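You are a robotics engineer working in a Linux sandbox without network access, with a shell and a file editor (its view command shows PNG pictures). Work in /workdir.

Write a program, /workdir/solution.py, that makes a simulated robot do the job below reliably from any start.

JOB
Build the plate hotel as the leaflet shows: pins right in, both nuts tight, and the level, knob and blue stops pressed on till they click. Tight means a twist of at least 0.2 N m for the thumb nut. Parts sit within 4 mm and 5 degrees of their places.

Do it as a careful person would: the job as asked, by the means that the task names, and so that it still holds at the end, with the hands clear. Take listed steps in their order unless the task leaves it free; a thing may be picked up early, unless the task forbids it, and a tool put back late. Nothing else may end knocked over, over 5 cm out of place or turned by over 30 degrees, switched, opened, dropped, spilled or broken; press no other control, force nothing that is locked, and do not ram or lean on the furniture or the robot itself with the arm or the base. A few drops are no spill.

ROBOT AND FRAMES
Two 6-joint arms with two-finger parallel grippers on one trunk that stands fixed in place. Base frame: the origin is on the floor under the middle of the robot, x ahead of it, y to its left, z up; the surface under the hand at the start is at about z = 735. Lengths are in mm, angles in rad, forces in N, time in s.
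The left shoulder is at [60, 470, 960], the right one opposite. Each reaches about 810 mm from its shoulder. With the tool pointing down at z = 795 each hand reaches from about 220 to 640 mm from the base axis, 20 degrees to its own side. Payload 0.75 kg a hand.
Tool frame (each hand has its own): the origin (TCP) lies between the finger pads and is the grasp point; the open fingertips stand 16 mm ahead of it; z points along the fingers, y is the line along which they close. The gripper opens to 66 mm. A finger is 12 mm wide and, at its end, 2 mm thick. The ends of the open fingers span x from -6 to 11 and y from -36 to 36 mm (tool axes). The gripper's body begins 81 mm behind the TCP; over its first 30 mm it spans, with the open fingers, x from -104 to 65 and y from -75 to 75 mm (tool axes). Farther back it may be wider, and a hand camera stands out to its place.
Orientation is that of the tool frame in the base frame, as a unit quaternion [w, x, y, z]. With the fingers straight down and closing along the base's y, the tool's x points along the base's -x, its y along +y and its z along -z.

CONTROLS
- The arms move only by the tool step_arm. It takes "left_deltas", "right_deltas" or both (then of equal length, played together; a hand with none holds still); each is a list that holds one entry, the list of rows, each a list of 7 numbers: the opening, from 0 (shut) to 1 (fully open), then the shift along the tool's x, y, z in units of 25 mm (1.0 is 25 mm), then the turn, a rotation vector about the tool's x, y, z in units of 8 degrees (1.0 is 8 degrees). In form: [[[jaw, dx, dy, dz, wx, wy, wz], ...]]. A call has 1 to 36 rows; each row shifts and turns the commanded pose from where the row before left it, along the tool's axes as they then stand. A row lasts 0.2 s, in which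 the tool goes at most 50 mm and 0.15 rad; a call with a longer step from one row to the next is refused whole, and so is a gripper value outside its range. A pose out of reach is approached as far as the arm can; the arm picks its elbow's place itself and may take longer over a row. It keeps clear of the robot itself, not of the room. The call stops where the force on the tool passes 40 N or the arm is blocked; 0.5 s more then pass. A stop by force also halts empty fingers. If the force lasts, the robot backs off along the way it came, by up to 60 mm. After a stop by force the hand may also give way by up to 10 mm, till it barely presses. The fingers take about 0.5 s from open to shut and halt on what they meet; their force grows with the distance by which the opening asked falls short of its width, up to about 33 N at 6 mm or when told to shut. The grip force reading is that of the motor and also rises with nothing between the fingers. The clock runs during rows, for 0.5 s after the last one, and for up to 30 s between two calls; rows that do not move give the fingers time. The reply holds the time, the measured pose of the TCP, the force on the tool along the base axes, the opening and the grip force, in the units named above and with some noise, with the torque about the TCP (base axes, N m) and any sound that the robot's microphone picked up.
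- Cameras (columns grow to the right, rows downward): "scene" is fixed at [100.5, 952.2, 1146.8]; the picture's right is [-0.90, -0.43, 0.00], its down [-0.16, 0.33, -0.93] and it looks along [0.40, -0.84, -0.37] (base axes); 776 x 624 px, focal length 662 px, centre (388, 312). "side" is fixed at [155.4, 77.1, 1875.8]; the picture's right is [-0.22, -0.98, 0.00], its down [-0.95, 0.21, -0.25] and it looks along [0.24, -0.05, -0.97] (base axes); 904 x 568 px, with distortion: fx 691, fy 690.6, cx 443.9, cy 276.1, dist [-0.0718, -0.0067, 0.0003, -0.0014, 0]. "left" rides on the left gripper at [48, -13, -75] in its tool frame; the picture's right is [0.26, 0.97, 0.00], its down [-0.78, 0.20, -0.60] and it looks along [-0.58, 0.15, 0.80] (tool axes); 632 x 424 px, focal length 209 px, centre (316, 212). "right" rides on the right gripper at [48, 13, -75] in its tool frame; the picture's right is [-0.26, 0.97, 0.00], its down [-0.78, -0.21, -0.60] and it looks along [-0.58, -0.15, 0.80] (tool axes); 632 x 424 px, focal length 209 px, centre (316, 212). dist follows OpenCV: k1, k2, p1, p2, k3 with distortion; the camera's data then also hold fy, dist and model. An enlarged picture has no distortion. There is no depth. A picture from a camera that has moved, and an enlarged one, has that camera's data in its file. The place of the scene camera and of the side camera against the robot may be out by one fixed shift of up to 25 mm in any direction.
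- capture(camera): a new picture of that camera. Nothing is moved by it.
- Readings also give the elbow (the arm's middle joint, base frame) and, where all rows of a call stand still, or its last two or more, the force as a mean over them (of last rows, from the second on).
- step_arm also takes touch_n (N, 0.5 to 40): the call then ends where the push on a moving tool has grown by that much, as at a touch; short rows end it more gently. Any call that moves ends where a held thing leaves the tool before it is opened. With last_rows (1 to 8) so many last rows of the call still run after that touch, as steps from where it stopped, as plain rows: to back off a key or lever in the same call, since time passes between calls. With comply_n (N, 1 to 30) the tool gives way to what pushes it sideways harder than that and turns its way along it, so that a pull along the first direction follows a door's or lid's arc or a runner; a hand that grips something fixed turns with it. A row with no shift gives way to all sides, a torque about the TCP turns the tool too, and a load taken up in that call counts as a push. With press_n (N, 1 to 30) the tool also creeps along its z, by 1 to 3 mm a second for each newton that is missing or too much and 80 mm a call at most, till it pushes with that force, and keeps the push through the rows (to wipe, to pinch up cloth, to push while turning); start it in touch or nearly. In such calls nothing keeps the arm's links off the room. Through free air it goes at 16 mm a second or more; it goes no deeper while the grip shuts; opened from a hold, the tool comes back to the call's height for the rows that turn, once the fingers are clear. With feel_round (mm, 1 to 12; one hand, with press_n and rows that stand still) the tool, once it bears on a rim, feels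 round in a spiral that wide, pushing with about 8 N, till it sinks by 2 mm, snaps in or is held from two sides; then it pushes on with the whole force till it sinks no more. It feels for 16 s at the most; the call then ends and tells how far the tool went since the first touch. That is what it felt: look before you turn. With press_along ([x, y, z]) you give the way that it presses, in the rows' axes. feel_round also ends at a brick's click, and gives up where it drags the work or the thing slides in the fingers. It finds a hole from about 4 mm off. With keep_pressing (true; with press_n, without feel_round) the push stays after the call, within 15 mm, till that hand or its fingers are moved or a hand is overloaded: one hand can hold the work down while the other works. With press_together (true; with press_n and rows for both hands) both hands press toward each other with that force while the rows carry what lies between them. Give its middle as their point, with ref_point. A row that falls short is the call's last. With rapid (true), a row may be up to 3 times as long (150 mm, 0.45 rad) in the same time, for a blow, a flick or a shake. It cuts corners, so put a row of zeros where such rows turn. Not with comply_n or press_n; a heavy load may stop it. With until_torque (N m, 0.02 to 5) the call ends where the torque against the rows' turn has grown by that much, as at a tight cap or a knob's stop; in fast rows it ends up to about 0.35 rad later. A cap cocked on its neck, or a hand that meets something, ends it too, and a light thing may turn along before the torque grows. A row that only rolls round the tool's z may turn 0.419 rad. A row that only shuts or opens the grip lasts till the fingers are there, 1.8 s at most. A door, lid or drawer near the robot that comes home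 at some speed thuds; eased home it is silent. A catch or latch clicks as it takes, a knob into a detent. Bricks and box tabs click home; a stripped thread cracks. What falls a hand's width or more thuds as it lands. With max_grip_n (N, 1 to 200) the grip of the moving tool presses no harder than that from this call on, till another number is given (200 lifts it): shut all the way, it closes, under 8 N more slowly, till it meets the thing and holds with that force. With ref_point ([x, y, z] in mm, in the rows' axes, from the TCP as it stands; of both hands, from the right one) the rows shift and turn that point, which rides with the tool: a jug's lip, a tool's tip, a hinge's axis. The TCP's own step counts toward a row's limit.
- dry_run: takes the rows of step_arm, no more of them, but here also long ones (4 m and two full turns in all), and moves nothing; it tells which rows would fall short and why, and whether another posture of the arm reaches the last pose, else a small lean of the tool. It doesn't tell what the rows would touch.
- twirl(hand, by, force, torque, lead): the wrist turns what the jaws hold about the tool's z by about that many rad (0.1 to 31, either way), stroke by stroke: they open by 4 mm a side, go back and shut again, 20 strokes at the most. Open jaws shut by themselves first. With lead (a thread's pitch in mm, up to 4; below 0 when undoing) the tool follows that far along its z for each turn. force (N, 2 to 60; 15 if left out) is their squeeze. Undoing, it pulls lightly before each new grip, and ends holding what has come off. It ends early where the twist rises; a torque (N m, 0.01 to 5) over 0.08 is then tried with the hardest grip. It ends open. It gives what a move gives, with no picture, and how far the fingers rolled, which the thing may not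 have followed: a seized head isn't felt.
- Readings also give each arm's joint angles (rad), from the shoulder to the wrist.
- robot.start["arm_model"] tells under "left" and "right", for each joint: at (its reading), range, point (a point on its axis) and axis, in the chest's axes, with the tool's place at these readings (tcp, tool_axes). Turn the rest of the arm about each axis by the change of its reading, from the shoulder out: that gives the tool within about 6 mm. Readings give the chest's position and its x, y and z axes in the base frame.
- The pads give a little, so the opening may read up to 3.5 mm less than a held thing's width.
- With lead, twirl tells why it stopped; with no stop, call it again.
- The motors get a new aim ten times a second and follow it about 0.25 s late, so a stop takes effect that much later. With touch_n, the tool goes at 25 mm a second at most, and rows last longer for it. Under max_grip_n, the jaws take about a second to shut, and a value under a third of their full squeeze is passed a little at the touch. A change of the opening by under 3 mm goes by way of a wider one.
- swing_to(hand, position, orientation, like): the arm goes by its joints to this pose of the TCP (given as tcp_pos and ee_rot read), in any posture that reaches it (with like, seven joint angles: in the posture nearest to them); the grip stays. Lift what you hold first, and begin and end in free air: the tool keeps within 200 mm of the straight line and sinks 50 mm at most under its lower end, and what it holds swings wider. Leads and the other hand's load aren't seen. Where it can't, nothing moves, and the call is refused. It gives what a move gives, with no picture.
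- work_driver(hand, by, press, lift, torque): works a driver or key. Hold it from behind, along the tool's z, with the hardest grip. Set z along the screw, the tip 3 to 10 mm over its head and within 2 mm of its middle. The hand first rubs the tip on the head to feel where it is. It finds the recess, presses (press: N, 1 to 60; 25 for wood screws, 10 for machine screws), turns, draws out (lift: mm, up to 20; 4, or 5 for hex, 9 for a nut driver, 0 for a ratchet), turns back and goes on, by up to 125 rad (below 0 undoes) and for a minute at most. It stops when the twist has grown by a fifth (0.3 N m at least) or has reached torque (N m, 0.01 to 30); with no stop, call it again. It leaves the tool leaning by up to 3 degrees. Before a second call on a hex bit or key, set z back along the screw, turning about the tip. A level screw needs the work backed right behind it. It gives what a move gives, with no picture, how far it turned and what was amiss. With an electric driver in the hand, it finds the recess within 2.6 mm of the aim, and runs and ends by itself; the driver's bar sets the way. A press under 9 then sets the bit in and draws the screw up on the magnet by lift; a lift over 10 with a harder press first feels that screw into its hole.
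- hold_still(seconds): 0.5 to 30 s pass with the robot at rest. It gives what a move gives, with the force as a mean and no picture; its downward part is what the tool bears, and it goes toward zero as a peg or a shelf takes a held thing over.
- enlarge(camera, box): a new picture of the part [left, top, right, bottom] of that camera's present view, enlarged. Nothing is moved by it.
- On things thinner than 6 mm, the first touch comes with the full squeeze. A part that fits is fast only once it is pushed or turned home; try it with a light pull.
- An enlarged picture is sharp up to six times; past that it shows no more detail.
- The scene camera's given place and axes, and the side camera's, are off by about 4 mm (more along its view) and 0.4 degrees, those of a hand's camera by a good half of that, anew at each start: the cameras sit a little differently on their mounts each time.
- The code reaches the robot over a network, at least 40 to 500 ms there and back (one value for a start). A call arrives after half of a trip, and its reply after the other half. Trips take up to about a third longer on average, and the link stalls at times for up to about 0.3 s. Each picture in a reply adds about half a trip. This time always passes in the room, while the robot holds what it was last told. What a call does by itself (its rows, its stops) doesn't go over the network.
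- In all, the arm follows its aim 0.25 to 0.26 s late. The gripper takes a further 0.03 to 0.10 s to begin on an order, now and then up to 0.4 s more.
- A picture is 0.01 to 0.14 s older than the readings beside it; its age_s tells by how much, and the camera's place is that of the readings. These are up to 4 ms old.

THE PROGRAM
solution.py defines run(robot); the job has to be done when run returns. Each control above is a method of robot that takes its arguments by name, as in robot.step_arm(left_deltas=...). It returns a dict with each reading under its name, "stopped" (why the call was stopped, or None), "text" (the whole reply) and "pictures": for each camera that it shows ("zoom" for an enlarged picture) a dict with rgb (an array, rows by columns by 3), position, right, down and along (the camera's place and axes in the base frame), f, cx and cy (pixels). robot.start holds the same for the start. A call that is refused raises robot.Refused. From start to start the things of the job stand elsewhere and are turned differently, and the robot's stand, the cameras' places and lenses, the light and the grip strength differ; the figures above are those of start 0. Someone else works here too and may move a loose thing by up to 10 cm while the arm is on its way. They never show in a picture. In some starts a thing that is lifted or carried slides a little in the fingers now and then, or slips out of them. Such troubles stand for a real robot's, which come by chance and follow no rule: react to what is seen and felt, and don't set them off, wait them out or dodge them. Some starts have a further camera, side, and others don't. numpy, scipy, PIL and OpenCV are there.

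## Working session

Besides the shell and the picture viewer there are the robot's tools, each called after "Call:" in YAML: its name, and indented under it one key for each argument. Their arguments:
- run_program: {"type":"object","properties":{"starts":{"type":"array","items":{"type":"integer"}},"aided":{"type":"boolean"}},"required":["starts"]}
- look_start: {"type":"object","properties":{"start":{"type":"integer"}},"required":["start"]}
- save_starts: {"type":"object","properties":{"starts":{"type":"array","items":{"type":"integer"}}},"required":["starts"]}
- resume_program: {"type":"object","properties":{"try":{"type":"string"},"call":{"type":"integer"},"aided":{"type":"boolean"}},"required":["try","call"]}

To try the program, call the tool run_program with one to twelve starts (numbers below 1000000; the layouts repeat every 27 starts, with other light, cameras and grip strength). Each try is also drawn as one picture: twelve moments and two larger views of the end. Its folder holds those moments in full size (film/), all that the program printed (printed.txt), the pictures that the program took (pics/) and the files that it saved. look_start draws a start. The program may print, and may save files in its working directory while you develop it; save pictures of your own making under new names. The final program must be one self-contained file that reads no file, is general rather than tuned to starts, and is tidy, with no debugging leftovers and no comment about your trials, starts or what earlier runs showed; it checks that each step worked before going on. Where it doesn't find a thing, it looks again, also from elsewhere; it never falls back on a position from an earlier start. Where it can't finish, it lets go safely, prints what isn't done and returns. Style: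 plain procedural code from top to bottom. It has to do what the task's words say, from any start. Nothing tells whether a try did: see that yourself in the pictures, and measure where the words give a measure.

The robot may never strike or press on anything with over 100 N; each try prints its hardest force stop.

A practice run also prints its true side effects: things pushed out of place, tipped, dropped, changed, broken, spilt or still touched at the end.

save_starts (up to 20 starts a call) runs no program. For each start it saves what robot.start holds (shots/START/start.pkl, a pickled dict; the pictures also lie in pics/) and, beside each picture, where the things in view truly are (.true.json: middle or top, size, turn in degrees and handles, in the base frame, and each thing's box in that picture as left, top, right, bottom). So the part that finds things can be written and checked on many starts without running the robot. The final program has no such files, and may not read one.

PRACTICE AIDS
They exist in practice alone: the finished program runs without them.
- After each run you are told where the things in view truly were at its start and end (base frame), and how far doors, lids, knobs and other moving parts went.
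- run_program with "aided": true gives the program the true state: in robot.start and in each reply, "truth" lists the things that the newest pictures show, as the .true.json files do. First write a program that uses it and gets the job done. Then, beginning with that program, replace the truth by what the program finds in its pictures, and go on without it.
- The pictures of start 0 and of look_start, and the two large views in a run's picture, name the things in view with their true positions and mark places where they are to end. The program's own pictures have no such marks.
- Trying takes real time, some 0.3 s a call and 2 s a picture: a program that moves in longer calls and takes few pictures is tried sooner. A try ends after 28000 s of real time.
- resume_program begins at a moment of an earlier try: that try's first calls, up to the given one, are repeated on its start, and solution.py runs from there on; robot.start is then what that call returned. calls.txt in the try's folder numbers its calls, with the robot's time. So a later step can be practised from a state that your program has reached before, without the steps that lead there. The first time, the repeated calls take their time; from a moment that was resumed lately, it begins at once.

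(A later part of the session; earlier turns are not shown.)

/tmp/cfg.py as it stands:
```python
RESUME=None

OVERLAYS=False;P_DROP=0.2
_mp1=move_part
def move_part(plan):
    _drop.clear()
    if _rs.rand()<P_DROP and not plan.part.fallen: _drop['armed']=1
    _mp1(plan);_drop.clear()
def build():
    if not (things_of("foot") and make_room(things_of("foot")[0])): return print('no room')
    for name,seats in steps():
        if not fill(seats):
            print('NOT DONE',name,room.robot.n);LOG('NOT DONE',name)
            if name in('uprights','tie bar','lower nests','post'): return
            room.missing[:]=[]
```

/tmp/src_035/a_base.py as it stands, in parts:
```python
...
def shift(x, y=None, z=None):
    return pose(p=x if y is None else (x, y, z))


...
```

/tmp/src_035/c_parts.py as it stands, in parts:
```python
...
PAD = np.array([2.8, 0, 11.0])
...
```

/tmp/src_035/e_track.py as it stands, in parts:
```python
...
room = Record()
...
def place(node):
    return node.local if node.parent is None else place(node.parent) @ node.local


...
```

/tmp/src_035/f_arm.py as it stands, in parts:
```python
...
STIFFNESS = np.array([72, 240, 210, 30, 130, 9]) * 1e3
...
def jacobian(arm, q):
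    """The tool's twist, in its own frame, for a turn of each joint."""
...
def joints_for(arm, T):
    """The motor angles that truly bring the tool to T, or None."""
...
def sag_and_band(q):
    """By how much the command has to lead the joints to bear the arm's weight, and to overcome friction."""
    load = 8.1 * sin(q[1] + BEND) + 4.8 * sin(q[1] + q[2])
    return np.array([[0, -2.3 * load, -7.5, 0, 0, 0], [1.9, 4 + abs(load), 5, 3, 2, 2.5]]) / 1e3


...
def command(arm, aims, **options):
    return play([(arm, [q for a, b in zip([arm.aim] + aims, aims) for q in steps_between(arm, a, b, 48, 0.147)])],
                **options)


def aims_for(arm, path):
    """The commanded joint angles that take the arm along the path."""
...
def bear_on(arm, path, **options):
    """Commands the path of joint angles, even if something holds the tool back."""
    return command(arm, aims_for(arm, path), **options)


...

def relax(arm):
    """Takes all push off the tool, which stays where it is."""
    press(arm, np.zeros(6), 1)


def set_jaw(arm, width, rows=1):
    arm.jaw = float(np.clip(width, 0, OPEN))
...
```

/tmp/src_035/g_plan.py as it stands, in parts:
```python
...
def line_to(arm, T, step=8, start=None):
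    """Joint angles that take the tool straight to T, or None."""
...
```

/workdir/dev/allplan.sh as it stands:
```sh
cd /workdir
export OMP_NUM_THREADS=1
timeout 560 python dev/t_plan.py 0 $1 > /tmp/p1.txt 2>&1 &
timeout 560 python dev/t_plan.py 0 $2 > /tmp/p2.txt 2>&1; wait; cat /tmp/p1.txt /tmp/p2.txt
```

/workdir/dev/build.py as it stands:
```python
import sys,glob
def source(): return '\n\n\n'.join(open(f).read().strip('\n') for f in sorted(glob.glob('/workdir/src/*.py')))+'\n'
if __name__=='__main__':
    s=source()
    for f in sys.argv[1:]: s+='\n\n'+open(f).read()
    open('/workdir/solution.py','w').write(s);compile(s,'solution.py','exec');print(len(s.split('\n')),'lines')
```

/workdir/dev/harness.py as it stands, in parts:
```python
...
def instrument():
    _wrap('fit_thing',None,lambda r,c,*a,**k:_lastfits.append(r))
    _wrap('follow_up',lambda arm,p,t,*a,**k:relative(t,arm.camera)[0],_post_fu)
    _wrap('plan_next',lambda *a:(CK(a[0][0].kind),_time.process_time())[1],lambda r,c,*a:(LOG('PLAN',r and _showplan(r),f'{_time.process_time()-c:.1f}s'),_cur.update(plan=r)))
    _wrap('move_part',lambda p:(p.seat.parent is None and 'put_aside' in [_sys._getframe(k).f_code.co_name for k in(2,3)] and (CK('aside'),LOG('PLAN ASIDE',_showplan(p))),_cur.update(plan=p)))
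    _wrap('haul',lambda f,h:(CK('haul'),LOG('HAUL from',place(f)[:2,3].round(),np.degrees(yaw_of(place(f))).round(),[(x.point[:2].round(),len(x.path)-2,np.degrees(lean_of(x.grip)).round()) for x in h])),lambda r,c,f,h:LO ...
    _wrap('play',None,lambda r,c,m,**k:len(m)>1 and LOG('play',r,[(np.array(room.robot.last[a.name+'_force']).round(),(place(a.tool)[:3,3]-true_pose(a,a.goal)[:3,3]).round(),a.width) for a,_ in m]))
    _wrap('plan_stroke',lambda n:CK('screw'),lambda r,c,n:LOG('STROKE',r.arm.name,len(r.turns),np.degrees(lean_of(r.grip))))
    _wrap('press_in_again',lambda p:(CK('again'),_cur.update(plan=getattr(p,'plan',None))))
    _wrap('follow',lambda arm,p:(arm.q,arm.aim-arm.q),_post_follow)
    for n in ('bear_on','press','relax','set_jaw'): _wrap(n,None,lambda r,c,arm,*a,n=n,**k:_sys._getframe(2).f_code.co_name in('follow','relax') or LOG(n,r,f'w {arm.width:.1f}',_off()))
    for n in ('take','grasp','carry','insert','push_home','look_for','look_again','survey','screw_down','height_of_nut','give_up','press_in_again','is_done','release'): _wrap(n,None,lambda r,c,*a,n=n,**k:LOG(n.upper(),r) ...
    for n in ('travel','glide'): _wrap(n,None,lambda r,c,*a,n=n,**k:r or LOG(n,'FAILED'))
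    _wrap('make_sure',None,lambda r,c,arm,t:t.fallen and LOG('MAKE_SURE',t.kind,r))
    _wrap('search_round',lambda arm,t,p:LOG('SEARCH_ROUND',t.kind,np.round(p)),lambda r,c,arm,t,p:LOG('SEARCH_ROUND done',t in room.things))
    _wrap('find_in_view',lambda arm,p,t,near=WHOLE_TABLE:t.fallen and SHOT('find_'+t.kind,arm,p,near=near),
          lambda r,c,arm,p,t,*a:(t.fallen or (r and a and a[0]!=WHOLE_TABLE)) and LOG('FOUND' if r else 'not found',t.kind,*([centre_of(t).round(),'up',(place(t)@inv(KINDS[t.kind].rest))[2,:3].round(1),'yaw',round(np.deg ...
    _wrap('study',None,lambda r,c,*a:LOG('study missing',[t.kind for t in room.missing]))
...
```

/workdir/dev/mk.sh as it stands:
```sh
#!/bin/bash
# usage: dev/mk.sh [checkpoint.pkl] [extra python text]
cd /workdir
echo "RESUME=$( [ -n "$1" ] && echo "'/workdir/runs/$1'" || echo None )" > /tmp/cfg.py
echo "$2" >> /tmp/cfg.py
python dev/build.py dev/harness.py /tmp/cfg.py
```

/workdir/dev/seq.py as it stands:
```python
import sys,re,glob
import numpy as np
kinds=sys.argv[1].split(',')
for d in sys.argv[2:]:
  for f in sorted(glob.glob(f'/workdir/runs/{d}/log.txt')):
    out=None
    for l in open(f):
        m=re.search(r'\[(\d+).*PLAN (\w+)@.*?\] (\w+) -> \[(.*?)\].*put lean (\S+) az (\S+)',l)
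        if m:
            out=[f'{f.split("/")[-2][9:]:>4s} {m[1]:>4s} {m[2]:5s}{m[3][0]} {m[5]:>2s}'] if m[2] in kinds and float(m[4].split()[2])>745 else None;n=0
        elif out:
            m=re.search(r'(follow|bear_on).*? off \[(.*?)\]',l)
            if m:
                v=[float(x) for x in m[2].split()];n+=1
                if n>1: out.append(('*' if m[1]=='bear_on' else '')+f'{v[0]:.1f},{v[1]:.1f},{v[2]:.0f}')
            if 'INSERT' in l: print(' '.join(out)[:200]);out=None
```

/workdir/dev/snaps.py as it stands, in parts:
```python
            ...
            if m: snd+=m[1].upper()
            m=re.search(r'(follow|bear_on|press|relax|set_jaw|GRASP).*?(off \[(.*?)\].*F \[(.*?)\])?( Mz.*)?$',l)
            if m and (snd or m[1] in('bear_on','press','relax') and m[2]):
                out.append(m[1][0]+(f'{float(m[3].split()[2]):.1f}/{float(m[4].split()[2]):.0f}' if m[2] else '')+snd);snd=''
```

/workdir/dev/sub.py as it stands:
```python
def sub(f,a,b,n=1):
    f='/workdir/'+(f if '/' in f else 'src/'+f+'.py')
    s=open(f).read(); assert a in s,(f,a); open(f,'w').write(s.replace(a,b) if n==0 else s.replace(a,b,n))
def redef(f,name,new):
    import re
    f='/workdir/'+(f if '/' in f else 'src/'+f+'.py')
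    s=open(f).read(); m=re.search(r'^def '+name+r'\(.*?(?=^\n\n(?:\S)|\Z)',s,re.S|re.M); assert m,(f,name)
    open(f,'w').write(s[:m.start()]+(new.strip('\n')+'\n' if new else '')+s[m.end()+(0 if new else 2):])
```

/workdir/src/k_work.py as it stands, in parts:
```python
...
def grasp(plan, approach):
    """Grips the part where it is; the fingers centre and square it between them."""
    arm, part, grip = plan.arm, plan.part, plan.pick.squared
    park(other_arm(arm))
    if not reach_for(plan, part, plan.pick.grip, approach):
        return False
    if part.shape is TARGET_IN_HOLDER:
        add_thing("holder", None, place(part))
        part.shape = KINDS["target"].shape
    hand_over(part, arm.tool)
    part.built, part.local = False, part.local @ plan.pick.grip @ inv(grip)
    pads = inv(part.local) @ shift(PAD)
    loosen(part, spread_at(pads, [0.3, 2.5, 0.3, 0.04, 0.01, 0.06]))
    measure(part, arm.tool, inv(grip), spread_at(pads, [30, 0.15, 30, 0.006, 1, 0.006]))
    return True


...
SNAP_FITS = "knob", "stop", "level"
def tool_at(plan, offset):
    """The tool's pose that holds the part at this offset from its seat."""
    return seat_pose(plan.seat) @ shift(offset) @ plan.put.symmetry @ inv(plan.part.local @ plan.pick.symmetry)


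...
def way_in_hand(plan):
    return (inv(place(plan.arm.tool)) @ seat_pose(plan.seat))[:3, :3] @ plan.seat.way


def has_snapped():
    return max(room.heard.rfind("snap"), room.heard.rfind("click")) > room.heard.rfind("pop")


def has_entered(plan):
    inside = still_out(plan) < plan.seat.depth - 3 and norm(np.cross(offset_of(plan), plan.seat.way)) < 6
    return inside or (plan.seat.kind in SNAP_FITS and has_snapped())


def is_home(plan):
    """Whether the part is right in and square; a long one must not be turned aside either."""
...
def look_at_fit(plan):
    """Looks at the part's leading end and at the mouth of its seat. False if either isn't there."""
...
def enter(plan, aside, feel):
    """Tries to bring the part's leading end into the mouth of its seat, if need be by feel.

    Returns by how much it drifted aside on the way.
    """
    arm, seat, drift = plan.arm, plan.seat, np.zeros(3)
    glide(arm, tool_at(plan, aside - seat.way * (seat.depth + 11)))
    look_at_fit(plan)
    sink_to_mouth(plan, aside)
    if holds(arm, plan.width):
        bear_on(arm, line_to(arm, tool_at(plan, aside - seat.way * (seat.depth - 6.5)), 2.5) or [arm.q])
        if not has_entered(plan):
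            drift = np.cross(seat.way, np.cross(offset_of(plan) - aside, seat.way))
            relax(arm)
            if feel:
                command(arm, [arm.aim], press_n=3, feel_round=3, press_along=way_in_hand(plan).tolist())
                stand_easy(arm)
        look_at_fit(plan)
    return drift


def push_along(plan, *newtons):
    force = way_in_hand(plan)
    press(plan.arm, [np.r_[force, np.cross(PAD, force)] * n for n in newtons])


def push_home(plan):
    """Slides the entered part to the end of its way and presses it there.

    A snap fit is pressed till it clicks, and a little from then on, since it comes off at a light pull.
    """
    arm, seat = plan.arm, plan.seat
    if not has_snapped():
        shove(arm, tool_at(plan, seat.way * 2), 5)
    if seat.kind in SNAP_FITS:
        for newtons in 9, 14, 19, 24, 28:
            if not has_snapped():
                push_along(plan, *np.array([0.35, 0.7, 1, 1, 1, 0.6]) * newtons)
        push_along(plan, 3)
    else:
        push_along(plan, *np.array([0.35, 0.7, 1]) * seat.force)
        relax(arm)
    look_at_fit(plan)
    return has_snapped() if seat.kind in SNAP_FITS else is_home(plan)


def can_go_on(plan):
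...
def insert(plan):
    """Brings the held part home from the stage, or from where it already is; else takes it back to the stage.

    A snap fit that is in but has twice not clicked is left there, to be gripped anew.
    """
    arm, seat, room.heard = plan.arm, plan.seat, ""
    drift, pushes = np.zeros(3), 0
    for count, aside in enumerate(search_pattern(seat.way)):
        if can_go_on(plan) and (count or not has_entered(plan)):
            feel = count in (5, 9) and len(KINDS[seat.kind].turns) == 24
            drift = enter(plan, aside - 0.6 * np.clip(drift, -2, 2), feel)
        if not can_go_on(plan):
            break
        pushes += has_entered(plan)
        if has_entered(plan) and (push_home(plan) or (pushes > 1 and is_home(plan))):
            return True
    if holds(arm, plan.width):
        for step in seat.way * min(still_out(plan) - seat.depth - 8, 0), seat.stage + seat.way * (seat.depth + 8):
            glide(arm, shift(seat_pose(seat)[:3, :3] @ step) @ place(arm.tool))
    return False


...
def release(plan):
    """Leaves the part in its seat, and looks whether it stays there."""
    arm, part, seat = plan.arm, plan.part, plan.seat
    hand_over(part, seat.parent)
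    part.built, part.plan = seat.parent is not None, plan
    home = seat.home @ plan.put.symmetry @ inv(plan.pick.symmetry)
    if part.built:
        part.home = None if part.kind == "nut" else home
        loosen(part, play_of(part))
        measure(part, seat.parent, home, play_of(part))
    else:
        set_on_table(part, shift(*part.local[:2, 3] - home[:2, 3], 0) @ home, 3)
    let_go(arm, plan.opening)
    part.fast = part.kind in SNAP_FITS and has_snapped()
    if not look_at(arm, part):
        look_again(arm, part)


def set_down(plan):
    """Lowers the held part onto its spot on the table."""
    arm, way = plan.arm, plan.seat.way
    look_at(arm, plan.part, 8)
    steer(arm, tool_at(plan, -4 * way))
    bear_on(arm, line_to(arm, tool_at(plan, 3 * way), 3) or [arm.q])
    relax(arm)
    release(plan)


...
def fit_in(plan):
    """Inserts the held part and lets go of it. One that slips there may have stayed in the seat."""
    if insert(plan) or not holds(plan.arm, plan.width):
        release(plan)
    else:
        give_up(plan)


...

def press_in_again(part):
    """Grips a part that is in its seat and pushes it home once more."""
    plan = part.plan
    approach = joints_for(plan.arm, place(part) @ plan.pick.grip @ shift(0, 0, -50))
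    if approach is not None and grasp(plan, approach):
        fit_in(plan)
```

```bash
cd /workdir; cat > /tmp/e.py <<'E'
exec(open('/workdir/dev/sub.py').read())
redef('f_arm','press','''
def slackened(arm, aims):
    """The aims, and after a pause one without the lead against friction: so nothing creeps on between calls."""
    arm.strain = np.zeros(6)
    return aims + aims[-1:] * 2 + [arm.goal + sag_and_band(arm.goal)[0]]


def shove(arm, path):
    """Pushes along the path of joint angles, if there is one, as far as the tool will go."""
    command(arm, slackened(arm, aims_for(arm, path or [arm.q])))


def press(arm, wrench):
    """Pushes with this force and torque (N and N mm, in the tool's frame) from where the tool is."""
    spring = jacobian(arm, arm.q).T @ wrench / STIFFNESS
    sag, band = sag_and_band(arm.q)
    arm.goal = arm.q + spring
    aim = arm.goal + sag + band * np.tanh(spring / band)
    command(arm, slackened(arm, [arm.aim + (aim - arm.aim) * share for share in (1 / 3, 2 / 3, 1, 1)]))
''')
redef('f_arm','relax','''
def relax(arm):
    """Takes all push off the tool, which stays where it is."""
    command(arm, [arm.q + sag_and_band(arm.q)[0]] * 2)
    arm.goal, arm.strain = arm.q, np.zeros(6)
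''')
redef('k_work','push_along','''
def push_along(plan, newtons):
    force = way_in_hand(plan) * newtons
    press(plan.arm, np.r_[force, np.cross(PAD, force)])
''')
redef('k_work','push_home','''
def push_home(plan):
    """Slides the entered part to the end of its way and presses it there.

    A snap fit is pressed till it clicks, and lightly from then on, since it comes off at a slight pull.
    """
    arm, seat = plan.arm, plan.seat
    if not has_snapped(plan):
        shove(arm, line_to(arm, tool_at(plan, seat.way * 2), 5))
    for newtons in (8, 13, 18, 23, 27) if seat.kind in SNAP_FITS else (seat.force,):
        if not has_snapped(plan):
            push_along(plan, newtons)
    if seat.kind in SNAP_FITS:
        push_along(plan, 4)
    else:
        relax(arm)
    if not has_snapped(plan):
        look_at_fit(plan)
    return has_snapped(plan) if seat.kind in SNAP_FITS else is_home(plan)
''')
redef('k_work','has_snapped','''
def has_snapped(plan):
    """Whether a snap fit has clicked since it was gripped, and has not popped out since."""
    return plan.seat.kind in SNAP_FITS and max(map(room.heard.rfind, ("snap", "click"))) > room.heard.rfind("pop")
''')
sub('k_work','return inside or (plan.seat.kind in SNAP_FITS and has_snapped())','return inside or has_snapped(plan)')
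sub('k_work','part.fast = part.kind in SNAP_FITS and has_snapped()','part.fast = has_snapped(plan)')
sub('k_work','arm, seat, room.heard = plan.arm, plan.seat, ""','arm, seat = plan.arm, plan.seat')
sub('k_work','''    arm, part, grip = plan.arm, plan.part, plan.pick.squared
''','''    arm, part, grip, room.heard = plan.arm, plan.part, plan.pick.squared, ""
''')
sub('k_work','''bear_on(arm, line_to(arm, tool_at(plan, aside - seat.way * (seat.depth - 6.5)), 2.5) or [arm.q])''','''shove(arm, line_to(arm, tool_at(plan, aside - seat.way * (seat.depth - 6.5)), 2.5))''')
sub('k_work','''bear_on(arm, line_to(arm, tool_at(plan, 3 * way), 3) or [arm.q])''','''shove(arm, line_to(arm, tool_at(plan, 3 * way), 3))''')
redef('k_work','press_in_again','''
def press_in_again(part):
    """Grips a part that is in its seat and pushes it home once more.

    A snap fit that is home, and makes no sound under the full force, has clicked unheard before.
    """
    plan = part.plan
    approach = joints_for(plan.arm, place(part) @ plan.pick.grip @ shift(0, 0, -50))
    if approach is not None and grasp(plan, approach):
        fit_in(plan)
        part.fast = part.built and (part.fast or (is_home(plan) and "pop" not in room.heard))
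''')
sub('dev/harness.py',"('bear_on','press','relax','set_jaw')","('bear_on','shove','press','relax','set_jaw')")
sub('dev/snaps.py',"follow|bear_on|","follow|bear_on|shove|")
sub('dev/snaps.py',"in('bear_on',","in('bear_on','shove',")
E
python /tmp/e.py; grep -n "bear_on" dev/*.py dev/*.sh | cut -c1-140; sed -n 155,200p src/f_arm.py
```

```text
dev/harness.py:104:    for n in ('bear_on','shove','press','relax','set_jaw'): _wrap(n,None,lambda r,c,arm,*a,n=n,**k:_sys._getframe(2).f_co
dev/seq.py:12:            m=re.search(r'(follow|bear_on).*? off \[(.*?)\]',l)
dev/seq.py:15:                if n>1: out.append(('*' if m[1]=='bear_on' else '')+f'{v[0]:.1f},{v[1]:.1f},{v[2]:.0f}')
dev/snaps.py:13:            m=re.search(r'(follow|bear_on|shove|press|relax|set_jaw|GRASP).*?(off \[(.*?)\].*F \[(.*?)\])?( Mz.*)?$',l)
dev/snaps.py:14:            if m and (snd or m[1] in('bear_on','shove','press','relax') and m[2]):
dev/stat.py:13:        n=sum('bear_on' in l for l in seg[:[i for i,l in enumerate(seg) if 'INSERT' in l][0]])
dev/stat.py:14:        first=next((re.search(r'off \[(.*?)\]',l) for l in seg if 'bear_on' in l),None)
        aims.append(arm.goal + sag + band * arm.strain)
    return aims + aims[-1:]


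def bear_on(arm, path, **options):
    """Commands the path of joint angles, even if something holds the tool back."""
    return command(arm, aims_for(arm, path), **options)


def follow(arm, path):
    """Moves through free air along the path of joint angles."""
    sag, band = sag_and_band(arm.q)
    arm.goal, arm.strain = arm.q, np.clip((arm.aim - arm.q - sag) / band, -1, 1)
    done = bear_on(arm, path)
    sag, band = sag_and_band(arm.q)
    arm.goal, arm.aim = arm.q, arm.q + sag + band * arm.strain
    return done


def slackened(arm, aims):
    """The aims, and after a pause one without the lead against friction: so nothing creeps on between calls."""
    arm.strain = np.zeros(6)
    return aims + aims[-1:] * 2 + [arm.goal + sag_and_band(arm.goal)[0]]


def shove(arm, path):
    """Pushes along the path of joint angles, if there is one, as far as the tool will go."""
    command(arm, slackened(arm, aims_for(arm, path or [arm.q])))


def press(arm, wrench):
    """Pushes with this force and torque (N and N mm, in the tool's frame) from where the tool is."""
    spring = jacobian(arm, arm.q).T @ wrench / STIFFNESS
    sag, band = sag_and_band(arm.q)
    arm.goal = arm.q + spring
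    aim = arm.goal + sag + band * np.tanh(spring / band)
    command(arm, slackened(arm, [arm.aim + (aim - arm.aim) * share for share in (1 / 3, 2 / 3, 1, 1)]))


def relax(arm):
    """Takes all push off the tool, which stays where it is."""
    command(arm, [arm.q + sag_and_band(arm.q)[0]] * 2)
    arm.goal, arm.strain = arm.q, np.zeros(6)


def set_jaw(arm, width, rows=1):
```

```bash
cd /workdir; sed -i "s/(follow|bear_on)/(follow|shove)/; s/=='bear_on'/=='shove'/" dev/seq.py; sed -i "s/'bear_on' in l/'shove' in l/g" dev/stat.py; bash dev/allplan.sh "28 0 2 3 4 5 6 7 8 9 10 11 12 13" "14 15 16 17 18 19 20 21 22 23 24 25 26"
```

```text
28 [405.  20.] -90 post> | bar> nest> post> pin> pin> bar> nest> 52s
0 [496.  23.] 0 nest> upri> bar> pin> pin> nut> haul12/239 haul10/241 | pin> pin> 24s
2 [405. -80.] -90 nut> | pin> pin> bar> nut> nest> nest> nest> 24s
3 [455. -30.] -90 | pin> pin> bar> 13s
4 [455. -30.] -90 | pin> pin> post> 13s
5 [455. -30.] -90 | pin> pin> 14s
6 [405.  20.] -90 | pin> pin> bar> nest> 19s
7 [455. -30.] -90 | pin> pin> nest> 11s
8 [455. -30.] -90 | pin> pin> nest> post> 13s
9 [455. -30.] -90 | pin> pin> nest> 10s
10 [455. -30.] -90 nut> nut> | pin> pin> bar> post> 20s
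11 [595. -73.] 1 nest> upri> bar> pin> haul12/157 haul12/241 haul4/241 | pin> pin> bar> nest:5.4 25s
12 [455. -30.] -90 | pin> pin> 12s
13 [455. -30.] -90 nut> | pin> pin> nest> 9s
14 [455. -80.] -90 nut> | pin> pin> nest> nest> 15s
15 [624. -98.] 172 nest> bar> pin> pin> stop> haul12/241 haul12/241 haul5/241 haul5/273 | pin> pin> bar> post> 20s
16 [405. -80.] -90 | pin> pin> bar> nest> nest> nest> 17s
17 [455. -30.] -90 | pin> pin> bar> 10s
18 [405.  20.] -90 | pin> pin> bar> nest> nest> post> 19s
19 [469.   8.] 172 nest> upri> bar> pin> nut> stop> haul12/241 haul3/241 haul6/273 | pin> pin> bar> nest> nest> 27s
20 [525. -15.] 92 nest> upri> bar> pin> pin> haul12/241 haul12/241 haul7/241 haul6/273 | pin> bar> 24s
21 [405.  20.] -90 | pin> pin> stop> nest> nest> nest> nest> 23s
22 [455. -30.] -90 | pin> pin> bar> nest> 15s
23 [455. -30.] -90 | pin> pin> 13s
24 [405.  20.] -90 | pin> pin> bar> nest> 17s
25 [455. -30.] -90 | pin> pin> nest> nest> 12s
26 [405.  20.] -90 | pin> pin> bar> nest> nest> 18s
```

```bash
cd /workdir; bash dev/mk.sh "" "OVERLAYS=False"; du -sh runs; df -h /workdir | tail -1
```

```text
2587 lines
8.1G	runs
/dev/vda        252G   10G   72G  13% /
```

Call:
run_program:
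  starts: [54,55,56,64,65,69,73,74]

```text
start 54: the program ran to its end; ended at 1854 s after 1241 calls; force stops 0; side effects: none; picture: runs/036_start54/film.png
truly, at the start (base frame, mm): hotel foot middle [496.0, 23.0, 762.0], turned 0.0 degrees; slotted upright middle [485.0, 379.0, 747.0], turned 0.0 degrees; locking pin middle [395.0, 165.0, 743.0], turned -81.0 degrees; plate nest middle [350.0, 304.0, 755.0], turned 75.0 degrees; plate nest middle [342.0, 467.0, 755.0], turned -63.0 degrees; slotted upright middle [487.0, -219.0, 747.0], turned -177.0 degrees; locking pin middle [255.0, -59.0, 743.0], turned -90.0 degrees; plate nest middle [319.0, -156.0, 755.0], turned -83.0 degrees; plate nest middle [365.0, -389.0, 755.0], turned -15.0 degrees; tie bar middle [266.0, 68.0, 746.0], turned -113.0 degrees; target post middle [609.0, -380.0, 764.0], turned -157.0 degrees; camera target middle [675.0, -259.0, 771.0], turned -3.0 degrees; thumb nut middle [627.0, 176.0, 744.0], turned 24.0 degrees; plate stop middle [621.0, 338.0, 744.0], turned -179.0 degrees; plate stop middle [645.0, 428.0, 744.0], turned -71.0 degrees; thumb nut middle [588.0, -141.0, 744.0], turned 70.0 degrees
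truly, at the end (base frame, mm): hotel foot middle [439.0, -33.0, 762.0], turned -89.0 degrees; slotted upright middle [507.0, 27.0, 853.0], turned -89.0 degrees; locking pin middle [499.0, -93.0, 768.0], turned -88.0 degrees; plate nest middle [420.0, 27.0, 816.0], turned -89.0 degrees; plate nest middle [419.0, 26.0, 886.0], turned -89.0 degrees; slotted upright middle [508.0, -92.0, 853.0], turned -90.0 degrees; locking pin middle [497.0, 28.0, 768.0], turned -90.0 degrees; plate nest middle [420.0, -93.0, 886.0], turned -90.0 degrees; plate nest middle [421.0, -92.0, 816.0], turned -90.0 degrees; tie bar middle [511.0, -33.0, 945.0], turned -89.0 degrees; target post middle [380.0, -172.0, 778.0], turned -89.0 degrees; camera target middle [379.0, -171.0, 823.0], turned 90.0 degrees; thumb nut middle [510.0, 27.0, 953.0], turned -21.0 degrees; plate stop middle [345.0, 26.0, 834.0], turned 29.0 degrees; plate stop middle [344.0, 25.0, 904.0], turned 91.0 degrees; thumb nut middle [511.0, -92.0, 953.0], turned 17.0 degrees
calls 1241 t 1854 built 19

start 55: the program ran to its end; ended at 1778 s after 1046 calls; force stops 0; side effects: none; picture: runs/036_start55/film.png
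truly, at the start (base frame, mm): hotel foot middle [405.0, 20.0, 762.0], turned -90.0 degrees; slotted upright middle [442.0, 319.0, 747.0], turned -5.0 degrees; locking pin middle [226.0, 148.0, 743.0], turned -106.0 degrees; plate nest middle [287.0, 248.0, 755.0], turned -90.0 degrees; plate nest middle [313.0, 506.0, 755.0], turned 3.0 degrees; slotted upright middle [449.0, -278.0, 747.0], turned -179.0 degrees; locking pin middle [229.0, -118.0, 743.0], turned -76.0 degrees; plate nest middle [280.0, -272.0, 755.0], turned -75.0 degrees; plate nest middle [313.0, -473.0, 755.0], turned 134.0 degrees; tie bar middle [202.0, 11.0, 746.0], turned -83.0 degrees; target post middle [581.0, 73.0, 764.0], turned 78.0 degrees; camera target middle [590.0, -393.0, 771.0], turned 13.0 degrees; thumb nut middle [584.0, 134.0, 744.0], turned 9.0 degrees; plate stop middle [586.0, 336.0, 744.0], turned -46.0 degrees; plate stop middle [505.0, 379.0, 744.0], turned -52.0 degrees; thumb nut middle [572.0, -139.0, 744.0], turned 177.0 degrees
truly, at the end (base frame, mm): hotel foot middle [410.0, 18.0, 762.0], turned -88.0 degrees; slotted upright middle [477.0, 80.0, 853.0], turned -88.0 degrees; locking pin middle [468.0, 79.0, 768.0], turned -86.0 degrees; plate nest middle [389.0, 76.0, 886.0], turned -88.0 degrees; plate nest middle [390.0, 76.0, 816.0], turned -88.0 degrees; slotted upright middle [481.0, -40.0, 853.0], turned -88.0 degrees; locking pin middle [472.0, -40.0, 768.0], turned -89.0 degrees; plate nest middle [393.0, -43.0, 886.0], turned -88.0 degrees; plate nest middle [394.0, -43.0, 816.0], turned -88.0 degrees; tie bar middle [482.0, 19.0, 945.0], turned 92.0 degrees; target post middle [355.0, -122.0, 778.0], turned 92.0 degrees; camera target middle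 [355.0, -122.0, 823.0], turned 92.0 degrees; thumb nut middle [480.0, 80.0, 953.0], turned 6.0 degrees; plate stop middle [314.0, 74.0, 903.0], turned -93.0 degrees; plate stop middle [315.0, 74.0, 833.0], turned -97.0 degrees; thumb nut middle [484.0, -40.0, 953.0], turned 146.0 degrees
calls 1046 t 1778 built 19

start 56: the program ran to its end; ended at 2000 s after 1249 calls; force stops 0; side effects: none; picture: runs/036_start56/film.png
truly, at the start (base frame, mm): hotel foot middle [405.0, -80.0, 762.0], turned -90.0 degrees; slotted upright middle [456.0, 214.0, 747.0], turned 8.0 degrees; locking pin middle [224.0, 45.0, 743.0], turned -104.0 degrees; plate nest middle [293.0, 202.0, 755.0], turned -72.0 degrees; plate nest middle [296.0, 378.0, 755.0], turned 104.0 degrees; slotted upright middle [428.0, -373.0, 747.0], turned 180.0 degrees; locking pin middle [248.0, -231.0, 743.0], turned -90.0 degrees; plate nest middle [282.0, -325.0, 755.0], turned -82.0 degrees; plate nest middle [286.0, -483.0, 755.0], turned -61.0 degrees; tie bar middle [222.0, -91.0, 746.0], turned -110.0 degrees; target post middle [489.0, -574.0, 764.0], turned -27.0 degrees; camera target middle [517.0, -513.0, 771.0], turned 12.0 degrees; thumb nut middle [600.0, -59.0, 744.0], turned -81.0 degrees; plate stop middle [600.0, 217.0, 744.0], turned -34.0 degrees; plate stop middle [532.0, 196.0, 744.0], turned -17.0 degrees; thumb nut middle [545.0, -297.0, 744.0], turned 114.0 degrees
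truly, at the end (base frame, mm): hotel foot middle [406.0, -80.0, 762.0], turned -90.0 degrees; slotted upright middle [474.0, -20.0, 853.0], turned -90.0 degrees; locking pin middle [465.0, -21.0, 768.0], turned -88.0 degrees; plate nest middle [386.0, -21.0, 886.0], turned -90.0 degrees; plate nest middle [387.0, -20.0, 816.0], turned -90.0 degrees; slotted upright middle [475.0, -140.0, 853.0], turned -90.0 degrees; locking pin middle [465.0, -140.0, 768.0], turned -90.0 degrees; plate nest middle [387.0, -140.0, 816.0], turned -90.0 degrees; plate nest middle [386.0, -139.0, 886.0], turned -90.0 degrees; tie bar middle [477.0, -80.0, 945.0], turned -89.0 degrees; target post middle [346.0, -218.0, 778.0], turned 90.0 degrees; camera target middle [346.0, -218.0, 823.0], turned 90.0 degrees; thumb nut middle [477.0, -20.0, 953.0], turned 45.0 degrees; plate stop middle [311.0, -21.0, 903.0], turned -140.0 degrees; plate stop middle [312.0, -20.0, 833.0], turned -63.0 degrees; thumb nut middle [478.0, -140.0, 953.0], turned 104.0 degrees
calls 1249 t 2000 built 19

start 64: the program ran to its end; ended at 1204 s after 732 calls; force stops 0; side effects: none; picture: runs/036_start64/film.png
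truly, at the start (base frame, mm): hotel foot middle [455.0, -30.0, 762.0], turned -90.0 degrees; slotted upright middle [474.0, 270.0, 747.0], turned 4.0 degrees; locking pin middle [259.0, 128.0, 743.0], turned -87.0 degrees; plate nest middle [320.0, 214.0, 755.0], turned -90.0 degrees; plate nest middle [304.0, 407.0, 755.0], turned 178.0 degrees; slotted upright middle [494.0, -319.0, 747.0], turned -177.0 degrees; locking pin middle [284.0, -197.0, 743.0], turned -117.0 degrees; plate nest middle [328.0, -296.0, 755.0], turned -95.0 degrees; plate nest middle [333.0, -487.0, 755.0], turned 22.0 degrees; tie bar middle [273.0, -16.0, 746.0], turned -104.0 degrees; target post middle [761.0, -331.0, 764.0], turned -50.0 degrees; camera target middle [576.0, -485.0, 771.0], turned 23.0 degrees; thumb nut middle [621.0, 56.0, 744.0], turned 81.0 degrees; plate stop middle [538.0, 257.0, 744.0], turned -8.0 degrees; plate stop middle [543.0, 318.0, 744.0], turned -113.0 degrees; thumb nut middle [599.0, -91.0, 744.0], turned 32.0 degrees
truly, at the end (base frame, mm): hotel foot middle [451.0, -13.0, 762.0], turned -92.0 degrees; slotted upright middle [523.0, 45.0, 853.0], turned -92.0 degrees; locking pin middle [512.0, 45.0, 768.0], turned -90.0 degrees; plate nest middle [320.0, 214.0, 755.0], turned -90.0 degrees; plate nest middle [304.0, 407.0, 755.0], turned 178.0 degrees; slotted upright middle [519.0, -75.0, 853.0], turned -92.0 degrees; locking pin middle [508.0, -74.0, 768.0], turned -93.0 degrees; plate nest middle [328.0, -296.0, 755.0], turned -95.0 degrees; plate nest middle [333.0, -487.0, 755.0], turned 22.0 degrees; tie bar middle [525.0, -15.0, 945.0], turned 88.0 degrees; target post middle [761.0, -331.0, 764.0], turned -50.0 degrees; camera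 target middle [576.0, -485.0, 771.0], turned 23.0 degrees; thumb nut middle [527.0, 45.0, 953.0], turned 59.0 degrees; plate stop middle [538.0, 257.0, 744.0], turned -8.0 degrees; plate stop middle [543.0, 318.0, 744.0], turned -113.0 degrees; thumb nut middle [599.0, -91.0, 744.0], turned 32.0 degrees
Not done: thumb nuts and the steps after it.
calls 732 t 1204 built 6

start 65: the program ran to its end; ended at 830 s after 495 calls; force stops 0; side effects: none; picture: runs/036_start65/film.png
truly, at the start (base frame, mm): hotel foot middle [595.0, -73.0, 762.0], turned 1.0 degrees; slotted upright middle [471.0, 286.0, 747.0], turned -2.0 degrees; locking pin middle [356.0, 185.0, 743.0], turned -122.0 degrees; plate nest middle [438.0, 94.0, 755.0], turned -90.0 degrees; plate nest middle [335.0, 337.0, 755.0], turned -26.0 degrees; slotted upright middle [493.0, -332.0, 747.0], turned -174.0 degrees; locking pin middle [261.0, -181.0, 743.0], turned -88.0 degrees; plate nest middle [331.0, -280.0, 755.0], turned -93.0 degrees; plate nest middle [314.0, -455.0, 755.0], turned -2.0 degrees; tie bar middle [289.0, -56.0, 746.0], turned 52.0 degrees; target post middle [541.0, -499.0, 764.0], turned 96.0 degrees; camera target middle [450.0, -517.0, 771.0], turned 10.0 degrees; thumb nut middle [616.0, 124.0, 744.0], turned 24.0 degrees; plate stop middle [560.0, 192.0, 744.0], turned 42.0 degrees; plate stop middle [605.0, 183.0, 744.0], turned 179.0 degrees; thumb nut middle [608.0, -252.0, 744.0], turned -131.0 degrees
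truly, at the end (base frame, mm): hotel foot middle [452.0, 7.0, 762.0], turned 20.0 degrees; slotted upright middle [471.0, 286.0, 747.0], turned -2.0 degrees; locking pin middle [356.0, 185.0, 743.0], turned -122.0 degrees; plate nest middle [650.0, -349.0, 755.0], turned -84.0 degrees; plate nest middle [335.0, 337.0, 755.0], turned -26.0 degrees; slotted upright middle [493.0, -332.0, 747.0], turned -174.0 degrees; locking pin middle [563.0, -261.0, 743.0], turned -1.0 degrees; plate nest middle [330.0, -288.0, 763.0], turned -88.0 degrees; plate nest middle [314.0, -455.0, 755.0], turned -2.0 degrees; tie bar middle [407.0, -405.0, 752.0], turned -75.0 degrees; target post middle [541.0, -499.0, 764.0], turned 96.0 degrees; camera target middle [450.0, -517.0, 771.0], turned 10.0 degrees; thumb nut middle [574.0, 319.0, 744.0], turned 18.0 degrees; plate stop middle [560.0, 192.0, 744.0], turned 42.0 degrees; plate stop middle [605.0, 183.0, 744.0], turned 179.0 degrees; thumb nut middle [608.0, -252.0, 744.0], turned -131.0 degrees
Not done: the foot could not be found or brought into reach, and nothing is built.
calls 495 t 830 built 0

start 69: the program ran to its end; ended at 1991 s after 1237 calls; force stops 1, the hardest at 40 N; side effects: none; picture: runs/036_start69/film.png
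truly, at the start (base frame, mm): hotel foot middle [624.0, -98.0, 762.0], turned 172.0 degrees; slotted upright middle [470.0, 298.0, 747.0], turned -1.0 degrees; locking pin middle [404.0, 108.0, 743.0], turned -81.0 degrees; plate nest middle [323.0, 198.0, 755.0], turned -93.0 degrees; plate nest middle [335.0, 442.0, 755.0], turned -28.0 degrees; slotted upright middle [506.0, -342.0, 747.0], turned -175.0 degrees; locking pin middle [282.0, -183.0, 743.0], turned -129.0 degrees; plate nest middle [317.0, -300.0, 755.0], turned -90.0 degrees; plate nest middle [366.0, -469.0, 755.0], turned -153.0 degrees; tie bar middle [378.0, -25.0, 746.0], turned -94.0 degrees; target post middle [715.0, -456.0, 764.0], turned -68.0 degrees; camera target middle [497.0, -496.0, 771.0], turned 2.0 degrees; thumb nut middle [563.0, 187.0, 744.0], turned 81.0 degrees; plate stop middle [546.0, 92.0, 744.0], turned -157.0 degrees; plate stop middle [615.0, 300.0, 744.0], turned -24.0 degrees; thumb nut middle [610.0, -251.0, 744.0], turned -112.0 degrees
truly, at the end (base frame, mm): hotel foot middle [441.0, -29.0, 762.0], turned -92.0 degrees; slotted upright middle [512.0, 29.0, 853.0], turned -92.0 degrees; locking pin middle [502.0, 29.0, 768.0], turned -90.0 degrees; plate nest middle [425.0, 31.0, 816.0], turned -92.0 degrees; plate nest middle [423.0, 32.0, 886.0], turned -92.0 degrees; slotted upright middle [508.0, -91.0, 853.0], turned -92.0 degrees; locking pin middle [498.0, -90.0, 768.0], turned -94.0 degrees; plate nest middle [419.0, -87.0, 886.0], turned -92.0 degrees; plate nest middle [421.0, -87.0, 816.0], turned -92.0 degrees; tie bar middle [513.0, -31.0, 945.0], turned -92.0 degrees; target post middle [377.0, -165.0, 778.0], turned -93.0 degrees; camera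 target middle [377.0, -164.0, 823.0], turned 87.0 degrees; thumb nut middle [515.0, 28.0, 953.0], turned 63.0 degrees; plate stop middle [348.0, 34.0, 903.0], turned 142.0 degrees; plate stop middle [350.0, 34.0, 833.0], turned -160.0 degrees; thumb nut middle [511.0, -91.0, 953.0], turned -125.0 degrees
calls 1237 t 1991 built 19

start 73: the program ran to its end; ended at 1469 s after 1109 calls; force stops 36, the hardest at 46 N; side effects: none; picture: runs/036_start73/film.png
truly, at the start (base frame, mm): hotel foot middle [469.0, 8.0, 762.0], turned 172.0 degrees; slotted upright middle [433.0, 383.0, 747.0], turned -2.0 degrees; locking pin middle [280.0, 211.0, 743.0], turned -106.0 degrees; plate nest middle [282.0, 310.0, 755.0], turned -89.0 degrees; plate nest middle [283.0, 524.0, 755.0], turned 118.0 degrees; slotted upright middle [435.0, -239.0, 747.0], turned 180.0 degrees; locking pin middle [239.0, -65.0, 743.0], turned -80.0 degrees; plate nest middle [291.0, -177.0, 755.0], turned -91.0 degrees; plate nest middle [298.0, -347.0, 755.0], turned -66.0 degrees; tie bar middle [255.0, 60.0, 746.0], turned -95.0 degrees; target post middle [524.0, -453.0, 764.0], turned -113.0 degrees; camera target middle [577.0, -373.0, 771.0], turned 9.0 degrees; thumb nut middle [461.0, 217.0, 744.0], turned 66.0 degrees; plate stop middle [547.0, 206.0, 744.0], turned -146.0 degrees; plate stop middle [527.0, 311.0, 744.0], turned 19.0 degrees; thumb nut middle [515.0, -171.0, 744.0], turned -84.0 degrees
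truly, at the end (base frame, mm): hotel foot middle [446.0, -27.0, 762.0], turned -98.0 degrees; slotted upright middle [524.0, 23.0, 853.0], turned -98.0 degrees; locking pin middle [514.0, 25.0, 768.0], turned -98.0 degrees; plate nest middle [282.0, 310.0, 755.0], turned -89.0 degrees; plate nest middle [283.0, 524.0, 755.0], turned 118.0 degrees; slotted upright middle [508.0, -96.0, 853.0], turned -98.0 degrees; locking pin middle [253.0, -204.0, 743.0], turned -132.0 degrees; plate nest middle [399.0, -427.0, 755.0], turned -97.0 degrees; plate nest middle [290.0, -352.0, 755.0], turned -68.0 degrees; tie bar middle [445.0, 548.0, 746.0], turned -137.0 degrees; target post middle [524.0, -453.0, 764.0], turned -113.0 degrees; camera target middle [577.0, -373.0, 771.0], turned 9.0 degrees; thumb nut middle [461.0, 217.0, 744.0], turned 66.0 degrees; plate stop middle [547.0, 206.0, 744.0], turned -146.0 degrees; plate stop middle [527.0, 311.0, 744.0], turned 19.0 degrees; thumb nut middle [579.0, -230.0, 744.0], turned -50.0 degrees
Not done: pins and the steps after it.
calls 1109 t 1468 built 3

start 74: the program ran to its end; ended at 2425 s after 1483 calls; force stops 0; side effects: none; picture: runs/036_start74/film.png
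truly, at the start (base frame, mm): hotel foot middle [525.0, -15.0, 762.0], turned 92.0 degrees; slotted upright middle [482.0, 276.0, 747.0], turned -2.0 degrees; locking pin middle [349.0, 94.0, 743.0], turned -106.0 degrees; plate nest middle [346.0, 241.0, 755.0], turned -87.0 degrees; plate nest middle [341.0, 405.0, 755.0], turned 140.0 degrees; slotted upright middle [487.0, -327.0, 747.0], turned -180.0 degrees; locking pin middle [283.0, -176.0, 743.0], turned -84.0 degrees; plate nest middle [322.0, -259.0, 755.0], turned -89.0 degrees; plate nest middle [343.0, -404.0, 755.0], turned -108.0 degrees; tie bar middle [314.0, -66.0, 746.0], turned -58.0 degrees; target post middle [511.0, -529.0, 764.0], turned -48.0 degrees; camera target middle [647.0, -500.0, 771.0], turned -9.0 degrees; thumb nut middle [568.0, 206.0, 744.0], turned -85.0 degrees; plate stop middle [663.0, 90.0, 744.0], turned 130.0 degrees; plate stop middle [591.0, 268.0, 744.0], turned 166.0 degrees; thumb nut middle [713.0, -163.0, 744.0], turned -34.0 degrees
truly, at the end (base frame, mm): hotel foot middle [449.0, -29.0, 762.0], turned -94.0 degrees; slotted upright middle [521.0, 26.0, 853.0], turned -94.0 degrees; locking pin middle [512.0, 26.0, 768.0], turned -92.0 degrees; plate nest middle [433.0, 32.0, 886.0], turned -94.0 degrees; plate nest middle [434.0, 32.0, 816.0], turned -94.0 degrees; slotted upright middle [513.0, -93.0, 853.0], turned -94.0 degrees; locking pin middle [504.0, -92.0, 768.0], turned -95.0 degrees; plate nest middle [426.0, -87.0, 816.0], turned -94.0 degrees; plate nest middle [425.0, -88.0, 886.0], turned -94.0 degrees; tie bar middle [520.0, -34.0, 945.0], turned -94.0 degrees; target post middle [380.0, -162.0, 778.0], turned -93.0 degrees; camera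 target middle [380.0, -162.0, 823.0], turned 87.0 degrees; thumb nut middle [524.0, 26.0, 953.0], turned 157.0 degrees; plate stop middle [358.0, 37.0, 903.0], turned 59.0 degrees; plate stop middle [360.0, 37.0, 833.0], turned -34.0 degrees; thumb nut middle [516.0, -93.0, 953.0], turned -17.0 degrees
calls 1483 t 2425 built 19
```

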